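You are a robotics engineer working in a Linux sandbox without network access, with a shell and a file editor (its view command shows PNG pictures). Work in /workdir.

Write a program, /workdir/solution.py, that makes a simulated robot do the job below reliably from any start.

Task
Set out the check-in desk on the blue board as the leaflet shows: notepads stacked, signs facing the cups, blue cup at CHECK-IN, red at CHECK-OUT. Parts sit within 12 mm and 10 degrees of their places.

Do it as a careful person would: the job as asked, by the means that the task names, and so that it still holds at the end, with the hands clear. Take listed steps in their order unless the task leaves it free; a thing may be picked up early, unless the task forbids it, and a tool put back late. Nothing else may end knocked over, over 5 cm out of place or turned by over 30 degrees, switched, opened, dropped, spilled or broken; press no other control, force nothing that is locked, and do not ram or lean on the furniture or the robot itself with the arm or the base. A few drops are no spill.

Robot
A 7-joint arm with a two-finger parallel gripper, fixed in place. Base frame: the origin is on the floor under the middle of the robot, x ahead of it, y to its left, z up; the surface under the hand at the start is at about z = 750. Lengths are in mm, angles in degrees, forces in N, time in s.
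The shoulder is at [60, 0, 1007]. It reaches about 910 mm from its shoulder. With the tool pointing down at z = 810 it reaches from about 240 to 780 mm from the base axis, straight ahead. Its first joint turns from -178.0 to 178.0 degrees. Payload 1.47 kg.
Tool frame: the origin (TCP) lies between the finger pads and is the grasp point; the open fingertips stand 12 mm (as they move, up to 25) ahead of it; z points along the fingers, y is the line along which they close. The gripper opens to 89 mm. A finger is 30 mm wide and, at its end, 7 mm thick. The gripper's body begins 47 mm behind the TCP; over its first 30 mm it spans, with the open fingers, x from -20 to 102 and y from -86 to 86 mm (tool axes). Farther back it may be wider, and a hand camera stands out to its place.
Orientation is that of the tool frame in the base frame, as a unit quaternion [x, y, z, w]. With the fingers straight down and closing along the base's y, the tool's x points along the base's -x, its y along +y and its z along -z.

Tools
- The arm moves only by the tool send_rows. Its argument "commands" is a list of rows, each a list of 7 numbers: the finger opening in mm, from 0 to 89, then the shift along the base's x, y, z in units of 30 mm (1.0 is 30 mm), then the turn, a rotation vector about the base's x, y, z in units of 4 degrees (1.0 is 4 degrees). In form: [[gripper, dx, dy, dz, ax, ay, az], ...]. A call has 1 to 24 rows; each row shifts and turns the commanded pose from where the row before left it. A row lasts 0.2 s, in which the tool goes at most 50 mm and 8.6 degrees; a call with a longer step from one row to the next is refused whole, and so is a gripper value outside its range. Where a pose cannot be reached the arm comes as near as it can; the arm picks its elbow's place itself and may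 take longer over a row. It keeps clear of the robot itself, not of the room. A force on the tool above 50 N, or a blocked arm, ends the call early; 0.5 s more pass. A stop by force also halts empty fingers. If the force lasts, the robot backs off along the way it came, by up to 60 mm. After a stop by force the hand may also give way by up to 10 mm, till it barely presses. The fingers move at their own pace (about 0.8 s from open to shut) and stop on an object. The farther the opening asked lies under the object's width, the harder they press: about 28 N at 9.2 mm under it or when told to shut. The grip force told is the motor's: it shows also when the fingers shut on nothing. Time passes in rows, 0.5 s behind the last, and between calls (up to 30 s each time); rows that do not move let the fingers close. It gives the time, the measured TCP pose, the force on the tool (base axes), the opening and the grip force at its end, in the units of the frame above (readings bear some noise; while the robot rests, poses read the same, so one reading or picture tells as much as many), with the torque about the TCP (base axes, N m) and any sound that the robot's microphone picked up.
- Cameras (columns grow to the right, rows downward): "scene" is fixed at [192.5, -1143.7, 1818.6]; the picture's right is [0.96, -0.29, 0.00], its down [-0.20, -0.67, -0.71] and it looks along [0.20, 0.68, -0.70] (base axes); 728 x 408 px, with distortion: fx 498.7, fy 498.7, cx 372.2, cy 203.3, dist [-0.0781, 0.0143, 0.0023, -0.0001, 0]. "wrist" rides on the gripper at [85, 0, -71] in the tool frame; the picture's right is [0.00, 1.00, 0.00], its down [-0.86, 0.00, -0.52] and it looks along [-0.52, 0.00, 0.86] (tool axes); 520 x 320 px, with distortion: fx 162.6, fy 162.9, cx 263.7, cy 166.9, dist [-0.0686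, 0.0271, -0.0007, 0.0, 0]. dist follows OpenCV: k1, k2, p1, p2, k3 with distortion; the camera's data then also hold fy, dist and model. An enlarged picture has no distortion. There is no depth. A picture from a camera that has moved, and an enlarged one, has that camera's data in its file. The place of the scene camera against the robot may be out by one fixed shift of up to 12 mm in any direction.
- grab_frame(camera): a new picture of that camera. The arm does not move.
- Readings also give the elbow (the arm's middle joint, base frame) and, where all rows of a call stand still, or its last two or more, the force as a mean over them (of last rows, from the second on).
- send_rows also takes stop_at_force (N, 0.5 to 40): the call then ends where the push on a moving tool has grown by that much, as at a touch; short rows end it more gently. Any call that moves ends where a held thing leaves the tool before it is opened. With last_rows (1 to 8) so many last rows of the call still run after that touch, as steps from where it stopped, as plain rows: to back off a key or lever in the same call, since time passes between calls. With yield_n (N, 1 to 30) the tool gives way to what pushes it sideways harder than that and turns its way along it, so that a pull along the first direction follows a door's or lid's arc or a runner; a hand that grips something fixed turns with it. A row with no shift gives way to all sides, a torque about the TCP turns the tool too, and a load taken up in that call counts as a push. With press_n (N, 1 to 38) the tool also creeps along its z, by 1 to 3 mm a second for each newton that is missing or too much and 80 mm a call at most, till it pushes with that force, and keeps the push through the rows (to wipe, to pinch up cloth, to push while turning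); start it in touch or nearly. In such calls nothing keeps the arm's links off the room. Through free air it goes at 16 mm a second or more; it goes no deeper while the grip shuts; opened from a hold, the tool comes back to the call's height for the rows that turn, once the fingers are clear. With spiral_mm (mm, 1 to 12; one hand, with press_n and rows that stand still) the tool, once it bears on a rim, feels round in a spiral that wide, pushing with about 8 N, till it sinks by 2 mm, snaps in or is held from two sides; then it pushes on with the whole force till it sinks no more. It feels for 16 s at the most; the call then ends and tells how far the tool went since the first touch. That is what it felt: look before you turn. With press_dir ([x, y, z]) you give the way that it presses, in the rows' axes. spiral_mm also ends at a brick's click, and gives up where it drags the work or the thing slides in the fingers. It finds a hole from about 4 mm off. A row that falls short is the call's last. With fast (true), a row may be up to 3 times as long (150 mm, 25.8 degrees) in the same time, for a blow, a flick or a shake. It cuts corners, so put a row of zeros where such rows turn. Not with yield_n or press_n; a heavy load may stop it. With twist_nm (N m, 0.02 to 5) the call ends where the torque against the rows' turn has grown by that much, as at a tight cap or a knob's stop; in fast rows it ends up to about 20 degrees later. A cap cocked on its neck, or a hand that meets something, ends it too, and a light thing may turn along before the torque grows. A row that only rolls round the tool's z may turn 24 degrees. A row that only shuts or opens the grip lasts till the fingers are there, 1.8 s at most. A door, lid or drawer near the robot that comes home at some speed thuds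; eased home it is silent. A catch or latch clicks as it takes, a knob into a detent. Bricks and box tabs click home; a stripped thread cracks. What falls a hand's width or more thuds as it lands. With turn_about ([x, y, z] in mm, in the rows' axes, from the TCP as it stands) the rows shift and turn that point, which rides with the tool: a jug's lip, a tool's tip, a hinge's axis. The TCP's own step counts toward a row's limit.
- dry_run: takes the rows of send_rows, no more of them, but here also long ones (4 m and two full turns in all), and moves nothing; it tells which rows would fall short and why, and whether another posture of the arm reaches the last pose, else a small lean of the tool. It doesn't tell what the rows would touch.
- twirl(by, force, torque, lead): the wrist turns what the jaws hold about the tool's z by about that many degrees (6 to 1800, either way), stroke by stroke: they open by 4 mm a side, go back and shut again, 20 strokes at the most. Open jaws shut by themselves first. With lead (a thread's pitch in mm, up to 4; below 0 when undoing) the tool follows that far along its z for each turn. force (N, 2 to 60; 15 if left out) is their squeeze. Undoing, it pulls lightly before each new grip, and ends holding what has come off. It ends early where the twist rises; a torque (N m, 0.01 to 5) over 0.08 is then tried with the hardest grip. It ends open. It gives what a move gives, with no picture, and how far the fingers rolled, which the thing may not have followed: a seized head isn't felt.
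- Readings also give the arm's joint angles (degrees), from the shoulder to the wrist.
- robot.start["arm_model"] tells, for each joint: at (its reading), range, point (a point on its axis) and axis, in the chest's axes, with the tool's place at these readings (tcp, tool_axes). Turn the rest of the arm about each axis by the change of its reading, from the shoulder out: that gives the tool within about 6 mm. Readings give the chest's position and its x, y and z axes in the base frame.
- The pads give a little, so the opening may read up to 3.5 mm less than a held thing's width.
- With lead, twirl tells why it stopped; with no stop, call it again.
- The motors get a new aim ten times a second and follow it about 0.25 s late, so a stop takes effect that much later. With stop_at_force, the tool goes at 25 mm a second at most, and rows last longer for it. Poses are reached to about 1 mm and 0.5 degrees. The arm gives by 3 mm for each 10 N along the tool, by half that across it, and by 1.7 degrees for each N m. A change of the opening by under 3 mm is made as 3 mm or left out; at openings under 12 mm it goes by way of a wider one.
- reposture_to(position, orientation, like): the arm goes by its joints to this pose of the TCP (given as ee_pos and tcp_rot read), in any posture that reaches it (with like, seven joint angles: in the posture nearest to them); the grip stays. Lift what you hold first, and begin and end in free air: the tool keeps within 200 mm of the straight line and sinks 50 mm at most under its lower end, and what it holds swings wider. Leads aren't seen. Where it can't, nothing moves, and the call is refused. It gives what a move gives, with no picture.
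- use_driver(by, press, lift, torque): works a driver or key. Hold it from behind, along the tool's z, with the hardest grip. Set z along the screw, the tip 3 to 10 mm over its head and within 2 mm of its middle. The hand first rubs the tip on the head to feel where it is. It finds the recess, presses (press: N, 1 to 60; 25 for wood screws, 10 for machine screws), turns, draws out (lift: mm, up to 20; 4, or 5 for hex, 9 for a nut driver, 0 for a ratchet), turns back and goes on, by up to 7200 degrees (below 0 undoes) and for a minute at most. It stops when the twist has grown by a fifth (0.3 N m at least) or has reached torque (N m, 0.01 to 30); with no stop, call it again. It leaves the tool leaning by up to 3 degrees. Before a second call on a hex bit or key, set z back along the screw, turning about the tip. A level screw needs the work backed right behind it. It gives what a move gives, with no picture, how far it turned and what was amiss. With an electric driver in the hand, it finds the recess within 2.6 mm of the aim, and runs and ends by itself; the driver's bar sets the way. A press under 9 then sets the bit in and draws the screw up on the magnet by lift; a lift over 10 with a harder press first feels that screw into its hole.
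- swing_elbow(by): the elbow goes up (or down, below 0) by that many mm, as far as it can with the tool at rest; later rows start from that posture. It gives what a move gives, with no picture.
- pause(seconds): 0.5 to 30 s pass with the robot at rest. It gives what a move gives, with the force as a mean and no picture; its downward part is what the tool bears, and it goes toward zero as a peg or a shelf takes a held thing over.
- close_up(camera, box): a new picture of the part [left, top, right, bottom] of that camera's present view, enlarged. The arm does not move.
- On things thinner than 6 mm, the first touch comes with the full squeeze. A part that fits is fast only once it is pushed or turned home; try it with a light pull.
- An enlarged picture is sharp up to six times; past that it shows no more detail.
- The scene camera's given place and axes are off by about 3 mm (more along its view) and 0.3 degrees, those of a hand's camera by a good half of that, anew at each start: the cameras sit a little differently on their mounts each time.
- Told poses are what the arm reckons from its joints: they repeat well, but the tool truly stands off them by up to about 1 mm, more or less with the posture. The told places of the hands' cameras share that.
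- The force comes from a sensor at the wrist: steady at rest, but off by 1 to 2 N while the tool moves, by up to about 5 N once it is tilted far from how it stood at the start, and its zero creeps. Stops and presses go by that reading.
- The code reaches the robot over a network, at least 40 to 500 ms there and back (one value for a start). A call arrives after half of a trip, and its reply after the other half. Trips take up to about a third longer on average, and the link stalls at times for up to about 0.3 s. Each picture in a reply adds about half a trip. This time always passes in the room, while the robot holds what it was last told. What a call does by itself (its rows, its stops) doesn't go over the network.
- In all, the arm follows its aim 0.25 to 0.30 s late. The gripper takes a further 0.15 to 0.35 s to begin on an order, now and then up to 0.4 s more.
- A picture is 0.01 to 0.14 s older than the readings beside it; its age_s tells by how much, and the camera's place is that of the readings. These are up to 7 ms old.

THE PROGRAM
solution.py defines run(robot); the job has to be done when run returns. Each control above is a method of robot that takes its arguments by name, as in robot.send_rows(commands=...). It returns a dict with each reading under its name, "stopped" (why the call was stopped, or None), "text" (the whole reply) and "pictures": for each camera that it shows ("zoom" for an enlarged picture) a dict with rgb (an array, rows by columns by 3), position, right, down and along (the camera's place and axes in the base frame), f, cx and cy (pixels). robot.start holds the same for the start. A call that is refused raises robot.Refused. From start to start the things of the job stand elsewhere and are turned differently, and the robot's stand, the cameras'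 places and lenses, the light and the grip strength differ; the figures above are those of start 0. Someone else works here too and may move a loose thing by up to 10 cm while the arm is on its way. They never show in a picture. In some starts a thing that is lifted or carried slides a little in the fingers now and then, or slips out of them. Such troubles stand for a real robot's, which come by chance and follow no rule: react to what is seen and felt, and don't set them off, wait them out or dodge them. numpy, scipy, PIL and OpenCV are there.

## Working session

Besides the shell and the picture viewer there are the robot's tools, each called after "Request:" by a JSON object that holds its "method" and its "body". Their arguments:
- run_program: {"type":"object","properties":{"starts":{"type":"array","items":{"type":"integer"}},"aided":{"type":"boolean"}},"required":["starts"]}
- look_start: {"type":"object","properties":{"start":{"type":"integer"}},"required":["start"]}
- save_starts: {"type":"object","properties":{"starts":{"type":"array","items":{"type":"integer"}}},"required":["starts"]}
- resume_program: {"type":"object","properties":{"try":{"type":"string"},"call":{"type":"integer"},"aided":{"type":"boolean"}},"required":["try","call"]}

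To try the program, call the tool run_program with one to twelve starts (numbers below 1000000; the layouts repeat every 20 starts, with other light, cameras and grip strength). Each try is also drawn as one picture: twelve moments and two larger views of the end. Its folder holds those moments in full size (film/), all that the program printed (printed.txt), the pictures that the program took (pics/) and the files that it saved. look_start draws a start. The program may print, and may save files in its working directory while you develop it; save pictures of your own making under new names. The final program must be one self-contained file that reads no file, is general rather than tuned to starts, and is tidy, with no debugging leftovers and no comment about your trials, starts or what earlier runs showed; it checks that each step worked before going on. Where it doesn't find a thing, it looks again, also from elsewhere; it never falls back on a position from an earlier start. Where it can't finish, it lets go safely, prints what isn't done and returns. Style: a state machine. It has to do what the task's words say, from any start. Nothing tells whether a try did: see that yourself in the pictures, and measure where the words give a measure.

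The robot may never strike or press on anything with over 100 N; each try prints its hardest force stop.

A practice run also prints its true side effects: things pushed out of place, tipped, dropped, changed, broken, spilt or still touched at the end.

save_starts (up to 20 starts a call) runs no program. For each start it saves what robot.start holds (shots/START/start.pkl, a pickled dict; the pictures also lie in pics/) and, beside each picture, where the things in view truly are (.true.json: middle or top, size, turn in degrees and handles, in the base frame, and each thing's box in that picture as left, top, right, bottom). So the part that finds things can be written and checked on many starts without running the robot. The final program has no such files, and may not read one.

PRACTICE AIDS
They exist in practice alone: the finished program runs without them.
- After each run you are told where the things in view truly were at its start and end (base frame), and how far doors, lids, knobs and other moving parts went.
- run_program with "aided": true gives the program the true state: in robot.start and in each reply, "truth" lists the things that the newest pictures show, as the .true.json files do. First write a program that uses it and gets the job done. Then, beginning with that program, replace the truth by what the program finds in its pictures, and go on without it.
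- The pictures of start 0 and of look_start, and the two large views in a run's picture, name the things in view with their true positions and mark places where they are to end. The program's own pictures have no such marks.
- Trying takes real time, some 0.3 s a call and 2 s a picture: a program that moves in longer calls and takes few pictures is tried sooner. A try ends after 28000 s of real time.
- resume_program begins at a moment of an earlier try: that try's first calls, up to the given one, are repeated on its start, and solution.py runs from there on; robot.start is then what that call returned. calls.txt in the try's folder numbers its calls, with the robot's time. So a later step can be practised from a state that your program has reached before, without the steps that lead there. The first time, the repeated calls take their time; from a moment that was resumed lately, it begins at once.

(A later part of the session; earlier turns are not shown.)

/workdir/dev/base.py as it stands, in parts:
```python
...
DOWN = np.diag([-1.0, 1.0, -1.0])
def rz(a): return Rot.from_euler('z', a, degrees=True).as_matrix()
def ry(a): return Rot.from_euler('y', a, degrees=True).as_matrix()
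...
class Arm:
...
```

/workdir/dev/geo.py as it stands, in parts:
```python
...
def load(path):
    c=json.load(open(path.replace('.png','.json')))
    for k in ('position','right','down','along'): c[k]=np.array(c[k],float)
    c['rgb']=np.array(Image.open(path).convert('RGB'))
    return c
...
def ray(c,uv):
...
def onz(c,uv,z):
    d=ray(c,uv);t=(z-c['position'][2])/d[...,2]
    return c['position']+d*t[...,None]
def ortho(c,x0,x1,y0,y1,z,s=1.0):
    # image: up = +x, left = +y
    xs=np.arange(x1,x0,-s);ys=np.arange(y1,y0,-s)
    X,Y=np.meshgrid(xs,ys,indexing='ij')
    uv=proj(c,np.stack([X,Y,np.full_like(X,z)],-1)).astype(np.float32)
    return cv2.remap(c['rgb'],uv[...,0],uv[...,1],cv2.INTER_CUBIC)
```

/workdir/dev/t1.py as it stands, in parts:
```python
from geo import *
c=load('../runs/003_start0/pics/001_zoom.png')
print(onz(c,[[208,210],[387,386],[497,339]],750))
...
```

View /workdir/dev/grip.png

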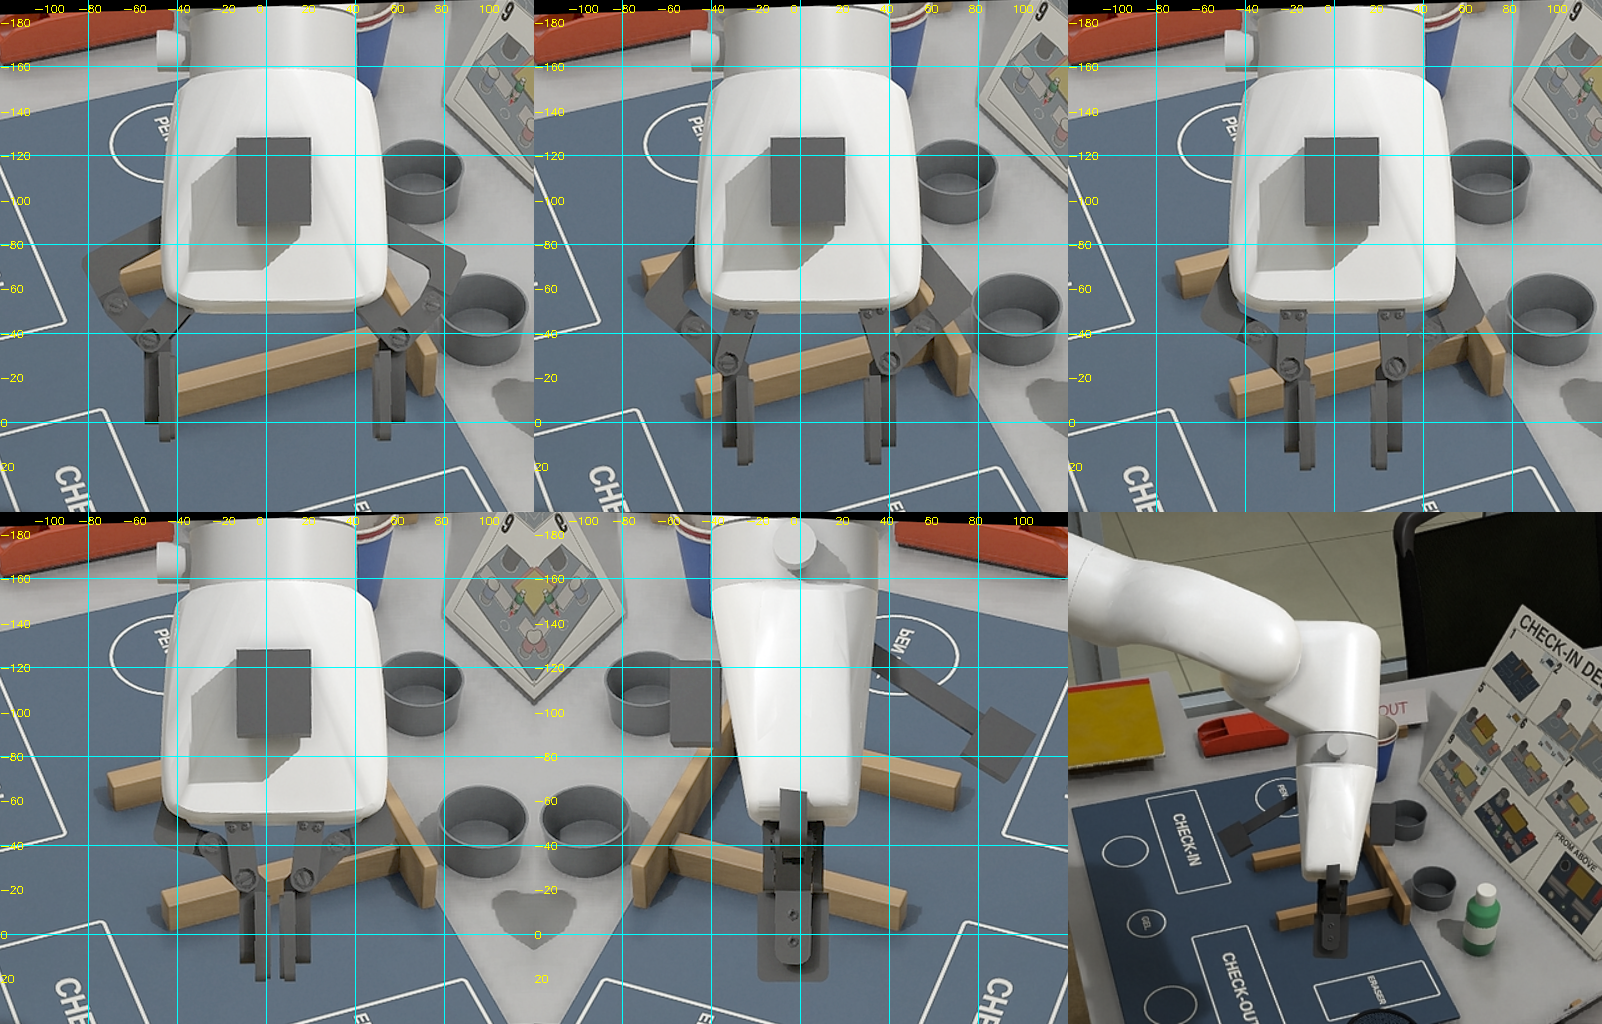

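```bash
cd /workdir
cat > dev/kin.py <<'EOF'
class Kin:
    def __init__(s, start):
        m = start['arm_model']
        C = np.array(start['chest axes'], float).T; c = np.array(start['chest position'], float)
        s.at = np.array(m['at'], float); s.lo, s.hi = np.array(m['range'], float).T
        s.pt = np.array(m['point'], float) @ C.T + c
        s.ax = np.array(m['axis'], float) @ C.T
        s.ax /= np.linalg.norm(s.ax, axis=1, keepdims=True)
        s.tcp = C @ np.array(m['tcp'], float) + c
        s.R0 = Rot.from_matrix(C @ np.array(m['tool_axes'], float).T).as_matrix()
        s.K = np.array([np.cross(np.eye(3), a) for a in s.ax])
    def fk(s, q):
        q = np.atleast_2d(q); n = len(q)
        R = np.tile(np.eye(3), (n, 1, 1)); t = np.zeros((n, 3)); P = []; A = []
        for i in range(7):
            P.append(R @ s.pt[i] + t); A.append(R @ s.ax[i])
            a = np.radians(q[:, i] - s.at[i])[:, None, None]
            Q = np.eye(3) + np.sin(a) * s.K[i] + (1 - np.cos(a)) * (s.K[i] @ s.K[i])
            R = R @ Q
            t = P[-1] - R @ s.pt[i]
        return R @ s.tcp + t, R @ s.R0, np.stack(P, 1), np.stack(A, 1)
    def ik(s, p, R, q0, iters=60, margin=4):
        q = np.array(np.atleast_2d(q0), float); p = np.atleast_2d(p); R = np.reshape(R, (-1, 3, 3))
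        n = max(len(q), len(p)); q = np.broadcast_to(q, (n, 7)).copy()
        for it in range(iters):
            tp, tR, P, A = s.fk(q)
            e = np.hstack([p - tp, 200 * Rot.from_matrix(R @ tR.transpose(0, 2, 1)).as_rotvec()])
            J = np.concatenate([np.cross(A, tp[:, None] - P), 200 * A], 2).transpose(0, 2, 1)
            Ji = J.transpose(0, 2, 1) @ np.linalg.inv(J @ J.transpose(0, 2, 1) + 100 * np.eye(6))
            pull = np.zeros_like(q); pull[:, 2] = -q[:, 2] * 0.1
            pull += 0.3 * (np.clip(s.lo + 25 - q, 0, None) - np.clip(q - s.hi + 25, 0, None))
            pull *= it < iters - 8
            dq = np.degrees((Ji @ e[..., None])[..., 0]) + pull - (Ji @ J @ pull[..., None])[..., 0]
            dq *= np.minimum(1, 20 / np.maximum(np.abs(dq).max(1, keepdims=True), 1e-9))
            q = np.clip(q + dq, s.lo + margin, s.hi - margin)
        return q, np.linalg.norm(e, axis=1)
EOF
cat dev/base.py dev/kin.py > solution.py; cat >> solution.py <<'EOF'
def proj(c,P):
    P=np.asarray(P,float)-c['position']
    x=P@c['right'];y=P@c['down'];z=P@c['along']
    x=x/z;y=y/z
    k1,k2,p1,p2,k3=c['dist']
    r2=x*x+y*y
    g=1+k1*r2+k2*r2*r2
    return np.array([c['f']*x*g+c['cx'],c['f']*y*g+c['cy']])
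def run(robot):
    a = Arm(robot); k=Kin(robot.start)
    def look(T, az, el, dist, half, roll=-180):
        # camera looks at T from azimuth az (direction of view), el below horizontal
        T=np.array(T,float)
        v=np.array([np.cos(np.radians(az))*np.cos(np.radians(el)),np.sin(np.radians(az))*np.cos(np.radians(el)),-np.sin(np.radians(el))])
        R=rz(az)@ry(-(90-el))@DOWN@rz(roll)@ry(10)
        p=T-dist*v-R@[85,0,-71]
        seeds=[[q1,0,0,100,0,60,q7] for q1 in (-40,0,40) for q7 in (-120,0,120)]
        q,e=k.ik(p,R,seeds)
        cost=e*100+np.abs(q[:,2])+0.2*np.abs(q[:,6]); i=cost.argmin()
        print(np.round(p),np.round(q[i]),e[i])
        try:
            a.last=robot.reposture_to(position=p.tolist(),orientation=Rot.from_matrix(R).as_quat().tolist(),like=q[i].tolist())
        except robot.Refused as x:
            print('refused',x); return
        print(a.last['joint angles'],a.last['time'])
        robot.pause(seconds=0.5)
        c=robot.grab_frame(camera='wrist')['pictures']['wrist']
        u=proj(c,T); h=half/dist*c['f']
        robot.close_up(camera='wrist',box=[max(0,u[0]-h*1.62),max(0,u[1]-h),min(520,u[0]+h*1.62),min(320,u[1]+h)])
    look([445,-100,755],0,90,400,220)
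    look([560,-100,770],0,45,330,80)
    look([560,-100,770],-60,50,330,90)
    look([706,123,800],0,35,330,60)
    look([708,-15,765],0,50,300,45)
    look([714,-262,800],-20,35,330,65)
    look([737,-454,790],17,45,350,70)
    look([737,-454,790],-50,45,350,80)
    look([509,-446,800],-40,40,330,75)
    look([535,257,770],30,45,300,55)
    look([535,257,770],80,45,300,55)
    look([729,240,790],20,45,350,80)
    look([321,317,790],100,50,330,100)
EOF
```

```text
(no output)
```

Request:
{"method": "run_program", "body": {"starts": [0]}}

```text
start 0: the program ran to its end; ended at 62 s after 52 calls; force stops 0; side effects: none; picture: runs/007_start0/film.png
truly, at the start (base frame, mm): mesh pen pot middle [509.0, -446.0, 800.0], turned -98.0 degrees; whiteboard eraser middle [535.0, 257.0, 769.0], turned -2.0 degrees; yellow notepad middle [321.0, 317.0, 792.0], turned -95.0 degrees; yellow notepad middle [335.0, -530.0, 792.0], turned -93.0 degrees; hand gel middle [714.0, -262.0, 802.0], turned -98.0 degrees; check-in sign middle [737.0, -454.0, 770.0], turned -163.0 degrees; check-out sign middle [729.0, 240.0, 770.0], turned -4.0 degrees; cup holder middle [708.0, -15.0, 765.0], turned -86.0 degrees; blue paper cup middle [706.0, 123.0, 790.0], turned -89.0 degrees; cup holder middle [692.0, -160.0, 765.0], turned -92.0 degrees; red paper cup middle [706.0, 123.0, 798.0], turned -89.0 degrees; left notepad cover middle [321.0, 316.0, 795.0], turned to -0.0 degrees (shut 0.0, open 182.0); notepad rest middle [321.0, 317.0, 770.0], turned -95.0 degrees
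truly, at the end (base frame, mm): whiteboard eraser middle [535.0, 257.0, 769.0], turned -2.0 degrees; yellow notepad middle [321.0, 317.0, 792.0], turned -95.0 degrees; yellow notepad middle [335.0, -530.0, 792.0], turned -93.0 degrees; hand gel middle [714.0, -262.0, 802.0], turned -98.0 degrees; check-in sign middle [737.0, -454.0, 770.0], turned -163.0 degrees; check-out sign middle [729.0, 240.0, 770.0], turned -4.0 degrees; cup holder middle [708.0, -15.0, 765.0], turned -86.0 degrees; blue paper cup middle [706.0, 123.0, 790.0], turned -89.0 degrees; cup holder middle [692.0, -160.0, 765.0], turned -92.0 degrees; red paper cup middle [706.0, 123.0, 798.0], turned -89.0 degrees; left notepad cover middle [321.0, 316.0, 795.0], turned to -0.0 degrees (shut 0.0, open 182.0); notepad rest middle [321.0, 317.0, 770.0], turned -95.0 degrees; desk board middle [445.0, -100.0, 773.0], turned -90.0 degrees; check-out sign face middle [728.0, 222.0, 793.0], turned to -0.9 degrees (shut -55.0, open 60.0); sign rest middle [729.0, 240.0, 760.0], turned 175.0 degrees
truly, parts that move: left notepad cover turns from 0 (shut) to 182 (open) degrees: -0 at the start, -0 to -0 on the way, -0 at the end; right notepad cover turns from 0 (shut) to 182 (open) degrees: -0 at the start, -0 to -0 on the way, -0 at the end; check-out sign face turns from -55 (shut) to 60 (open) degrees: -0.9 at the start, -0.9 to -0.9 on the way, -0.9 at the end; check-in sign face turns from -55 (shut) to 60 (open) degrees: -0.9 at the start, -0.9 to -0.9 on the way, -0.9 at the end
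[ 374. -100. 1070.] [-20. -37.  -0. 135.   3.  73. -21.] 6.608457864105075e-14
[-18.1, -37.2, -1.4, 135.2, 2.6, 72.8, -19.6] 3.0
[ 336. -100.  893.] [ 171. -112.   51.  177.   50.  174.  171.] 132.91929426930886
[-0.9, -50.3, -87.3, 177.7, -122.3, -5.8, 34.6] 7.8
[454.  84. 912.] [ 36.  -4.   0. 140. -57.  66. 131.] 4.1349326749115294e-13
[37.4, -3.5, -1.7, 139.7, -56.8, 65.9, 130.7] 12.9
[464. 123. 882.] [ 39.  19.  -1. 166.  37. -69.   4.] 4.1536942137977417e-13
[38.8, 19.0, -0.5, 166.5, 36.5, -69.2, 4.0] 18.8
[515. -15. 884.] [ -6.   2.   1. 165.  -6. -36.   2.] 1.703386008695143e-11
[-3.6, 1.8, -0.8, 164.6, -5.7, -36.6, 1.6] 22.0
[ 487. -179.  882.] [-26.  20.   0. 163.  -6. -68.  -0.] 3.638016237064214e-13
[-26.2, 19.8, -0.3, 163.3, -6.5, -67.8, 0.0] 25.1
[ 509. -524.  927.] [ -64.   41.   -0.   79.   62.   67. -111.] 4.1577322216469774e-13
[-64.3, 41.2, 0.7, 78.3, 61.0, 66.5, -110.5] 30.2
[ 584. -272.  927.] [ -9.  22.   1. 124.  72. -35. -42.] 1.700386831881938e-11
[-8.9, 21.9, 0.8, 123.5, 72.1, -35.4, -41.7] 34.8
[ 330. -296.  903.] [-60.   1.  -1. 176. -21. -57.   1.] 3.2978310603824517e-12
[-52.4, 1.0, -7.9, 175.7, -20.9, -56.9, 1.4] 39.1
[359. 156. 872.] [  13.  -32.   22.  171.  163.   17. -153.] 4.986436125359363e-11
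[10.3, -33.1, 27.0, 171.2, 161.9, 17.0, -148.8] 45.0
[500.  57. 872.] [ -15.   11.   -1.  132.   63.   66. -139.] 3.9171493851251746e-13
[-13.9, 10.5, -1.8, 132.2, 63.6, 66.1, -138.9] 49.4
[505. 159. 927.] [ 18.  -3.   1. 163.  -1. -35.   1.] 2.238579506739593e-11
[15.3, -2.8, 3.4, 163.0, -2.2, -35.1, 1.1] 54.5
[358. 108. 932.] [ -10.  -16.   -1.  148.   47.   77. -135.] 1.302279490554234e-13
[-7.5, -16.1, -3.6, 148.0, 46.4, 76.4, -134.0] 60.3
```

```bash
cd /workdir/dev; cat > mont.py <<'EOF'
import sys,glob,cv2,numpy as np
from PIL import Image
def mont(fs,cols=3,out='m.png',gamma=0.7,size=None):
    ims=[]
    for f in fs:
        im=np.array(Image.open(f).convert('RGB')) if isinstance(f,str) else f
        im=(255*(im/255.)**gamma).astype(np.uint8)
        if size is None: size=im.shape[1::-1]
        im=np.ascontiguousarray(cv2.resize(im,size,interpolation=cv2.INTER_AREA) if im.shape[1::-1]!=tuple(size) else im)
        if isinstance(f,str): cv2.putText(im,f.split('/')[-1][:-4],(3,12),0,0.45,(255,255,0),1)
        ims.append(im)
    while len(ims)%cols: ims.append(ims[0]*0)
    Image.fromarray(np.vstack([np.hstack(ims[i:i+cols]) for i in range(0,len(ims),cols)])).save(out)
if __name__=='__main__':
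    mont(sys.argv[2:],int(sys.argv[1]),'/workdir/dev/m.png')
EOF
python3 mont.py 3 $(ls ../runs/007_start0/pics/*zoom.png | tail -12)
```

```text
(no output)
```

View /workdir/dev/m.png

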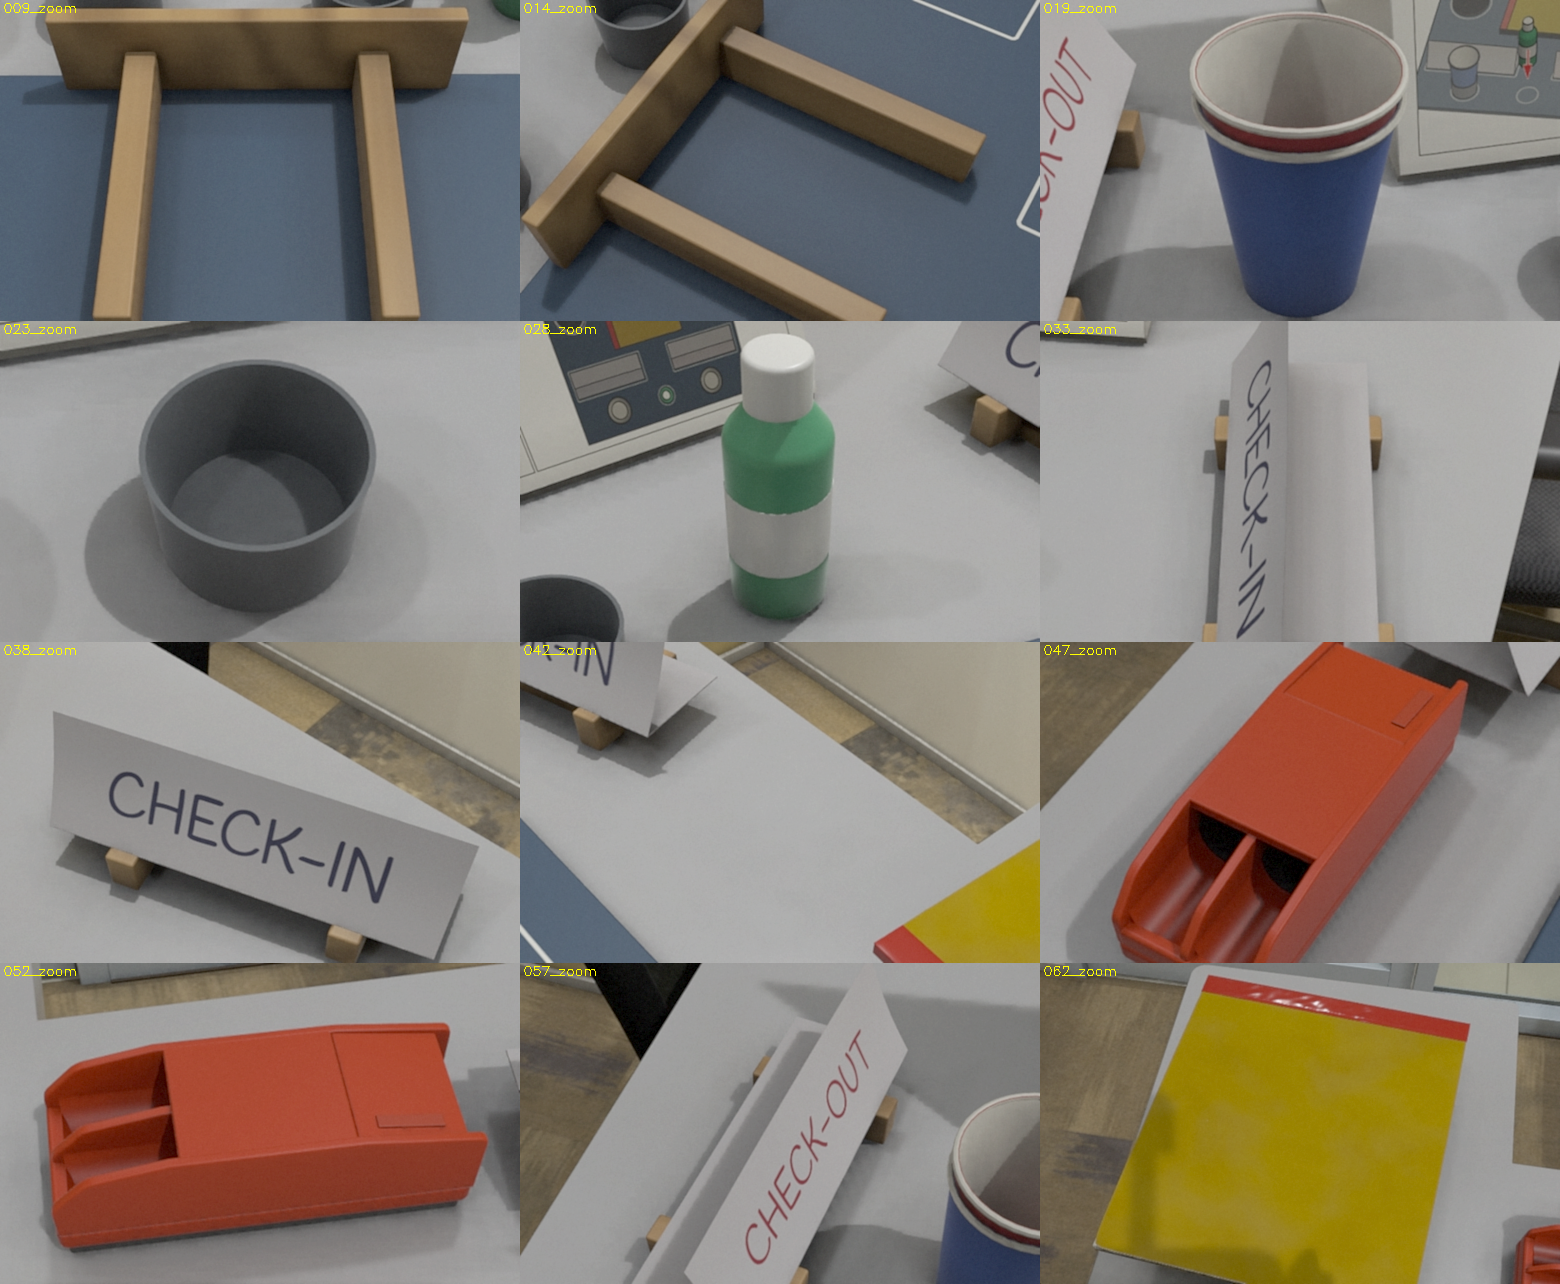

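```bash
cd /workdir/dev; python3 - <<'EOF'
from mont import *
import glob
fs=sorted(glob.glob('../runs/007_start0/film/*.png'))
print(Image.open(fs[0]).size)
mont(fs[3:],3,size=(520,292))
EOF
```

```text
(640, 400)
```

View /workdir/dev/m.png

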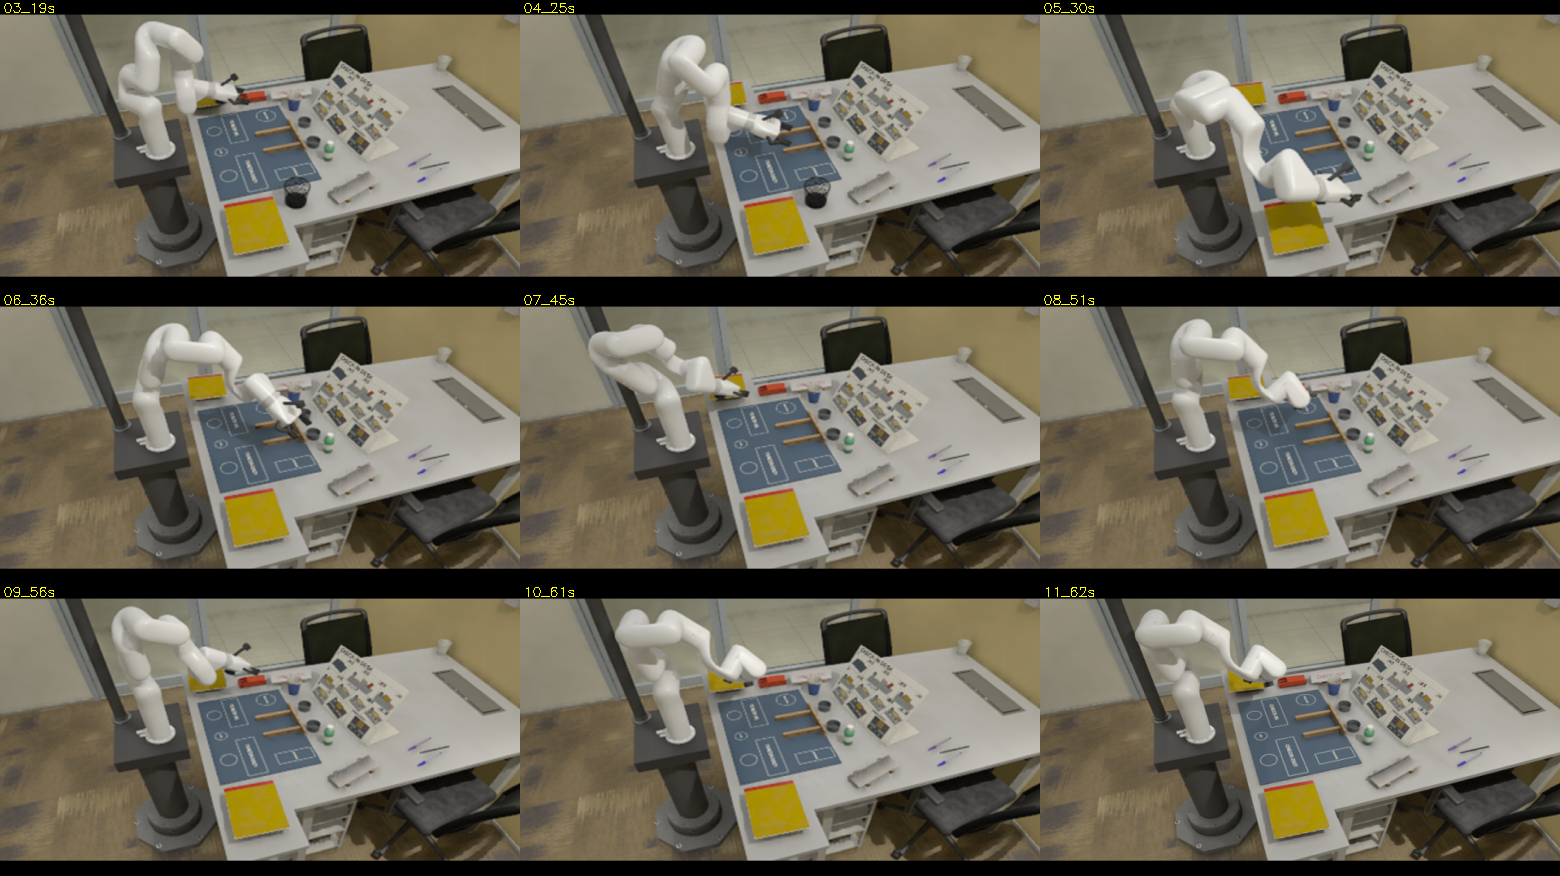

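```bash
cd /workdir
cd dev; cat > t5.py <<'EOF'
from geo import *
import glob
D='../runs/007_start0/pics/'
def tri(obs):
    A=np.zeros((3,3));b=np.zeros(3)
    for f,uv in obs:
        c=load(D+f+'_zoom.png');d=ray(c,uv);M=np.eye(3)-np.outer(d,d);A+=M;b+=M@c['position']
    return np.round(np.linalg.solve(A,b),1)
fs=sorted(glob.glob(D+'*zoom.png'));print(fs[0])
c=load(fs[0])
im=ortho(c,225,665,-390,190,753,0.5)
im=(255*(im/255.)**0.7).astype(np.uint8)
for k in range(-250,251,50):
    x=int((190-(-100+k))/0.5);cv2.line(im,(x,0),(x,12),(255,255,0),1);cv2.putText(im,str(k),(x-10,24),0,0.4,(255,255,0),1)
for k in range(-200,201,50):
    y=int((665-(445+k))/0.5);cv2.line(im,(0,y),(12,y),(255,255,0),1);cv2.putText(im,str(k),(12,y+4),0,0.4,(255,255,0),1)
Image.fromarray(im).save('m.png')
print(tri([('009',(125,53)),('014',(737-520,28))]),tri([('009',(155,53)),('014',(723-520,39))]),tri([('009',(358,53)),('014',(613-520,174))]),tri([('009',(388,53)),('014',(598-520,190))]))
print(tri([('009',(451,88)),('014',(562-520,267))]),tri([('009',(468,22)),('014',(536-520,229))]),tri([('009',(467,9)),('014',(522-520,219))]))
c=load(D+'014_zoom.png')
for z in (775,778,781): print(z,onz(c,[(985-520,137),(977-520,154)],z))
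print(onz(c,[(969-520,181)],753))
EOF
python3 t5.py
```

```text
../runs/007_start0/pics/004_zoom.png
[544.5 -58.2 863.1] [557.8 -65.7 850.4] [ 741.2 -144.8  660.3] [ 762.4 -155.2  638.4]
[595.1 -86.1 789.8] [609.9 -91.  806.6] [620.6 -92.6 805. ]
775 [[ 470.75354203 -168.21704318  775.        ]
 [ 469.9261323  -155.55662445  775.        ]]
778 [[ 470.55539733 -165.16837141  778.        ]
 [ 469.73801276 -152.66135033  778.        ]]
781 [[ 470.35725264 -162.11969965  781.        ]
 [ 469.54989322 -149.7660762   781.        ]]
[[ 467.58450974 -156.93669392  753.        ]]
```

View /workdir/dev/m.png

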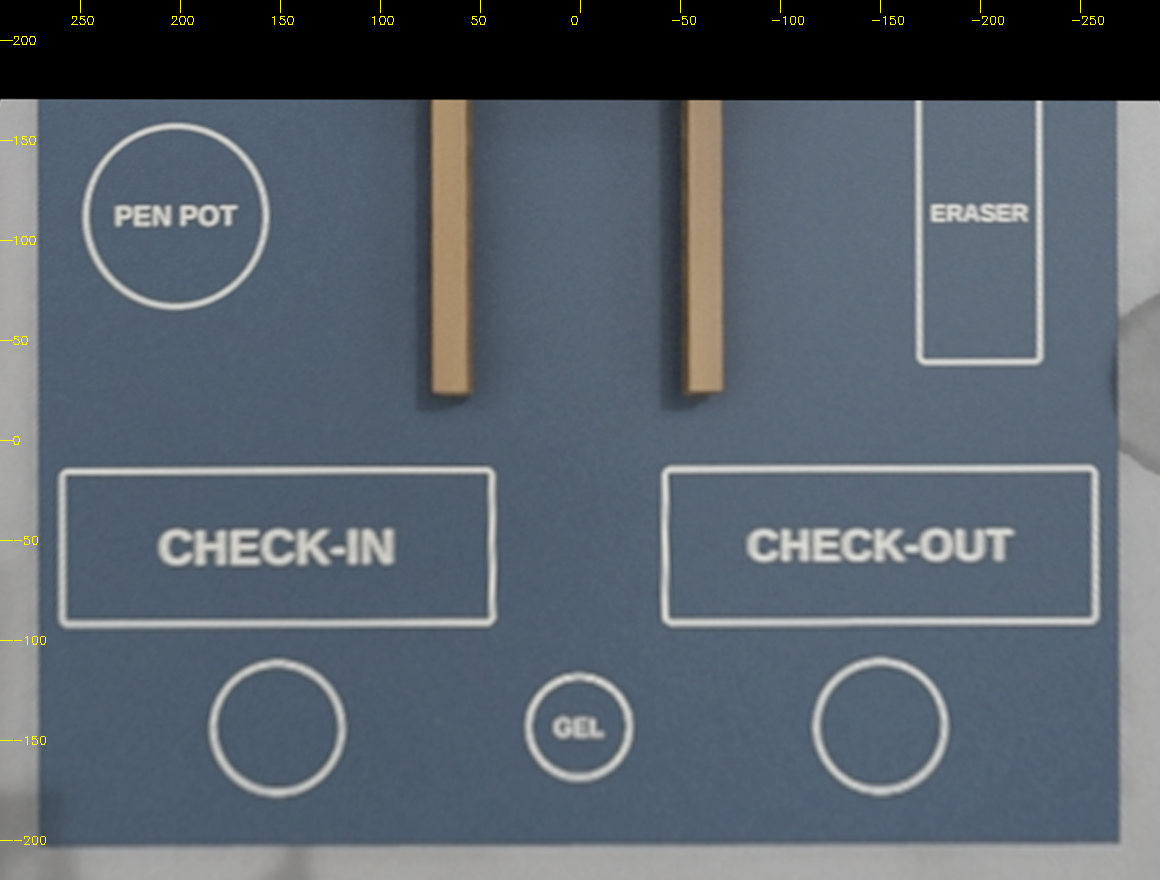

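```bash
cd /workdir
cd dev; cat > t6.py <<'EOF'
from geo import *
from mont import mont
D='../runs/007_start0/pics/'
def circ(c,r,z): 
    a=np.linspace(0,2*np.pi,60);return np.stack([c[0]+r*np.cos(a),c[1]+r*np.sin(a),np.full(60,z)],1)
def tf(P,c,yaw):
    a=np.radians(yaw);R=np.array([[np.cos(a),-np.sin(a),0],[np.sin(a),np.cos(a),0],[0,0,1]]);return np.array(P,float)@R.T+c
def box(x0,x1,y0,y1,z0,z1):
    q=[(x0,y0),(x1,y0),(x1,y1),(x0,y1),(x0,y0)]
    return [[(x,y,z) for x,y in q] for z in (z0,z1)]+[[(x,y,z0),(x,y,z1)] for x,y in q[:4]]
def draw(f,L):
    c=load(D+f+'_zoom.png');im=cv2.resize((255*(c['rgb']/255.)**0.7).astype(np.uint8),None,fx=1.25,fy=1.25,interpolation=cv2.INTER_CUBIC)
    for P in L:
        uv=(proj(c,P)+0.5)*1.25-0.5;cv2.polylines(im,[(uv*16).astype(np.int32)],False,(0,255,255),1,cv2.LINE_AA,4)
    return im
B=np.array([445,-100,750.])
rack=[tf(l,B,0) for l in box(24,188,52,68,3,28)+box(24,188,-68,-52,3,28)+box(188,198,-105,105,3,46)+box(-200,200,-270,270,0,3)]
cup=[circ((706,123),r,z) for r,z in ((34,837),(34,829),(23,750))]
hol=[circ((708,-15),r,z) for r,z in ((30,781),(28,781),(30,750),(28,753))]
gel=[circ((714,-262),r,z) for r,z in ((21,750),(21,770),(21,795),(21,818),(12.5,832),(12.5,854))]
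sg=[[(-33.5,-103,0),(-33.5,103,0),(33.5,103,0),(33.5,-103,0),(-33.5,-103,0)],[(-33.5,-103,0),(-2.5,-103,46),(-2.5,103,46),(-33.5,103,0)]]+box(-40,40,56,68,-20,0)+box(-40,40,-68,-56,-20,0)
s1=[tf(l,[737,-454,770],-73) for l in sg];s2=[tf(l,[729,240,770],86) for l in sg]
er=[tf(l,[535,257,750],-2) for l in box(-69.5,69.5,-26,26,0,38)]
ims=[draw('009',rack),draw('014',rack),draw('019',cup),draw('023',hol),draw('028',gel),draw('033',s1),draw('038',s1),draw('047',er),draw('052',er)]
mont(ims,3,gamma=1)
EOF
python3 t6.py
```

```text
(no output)
```

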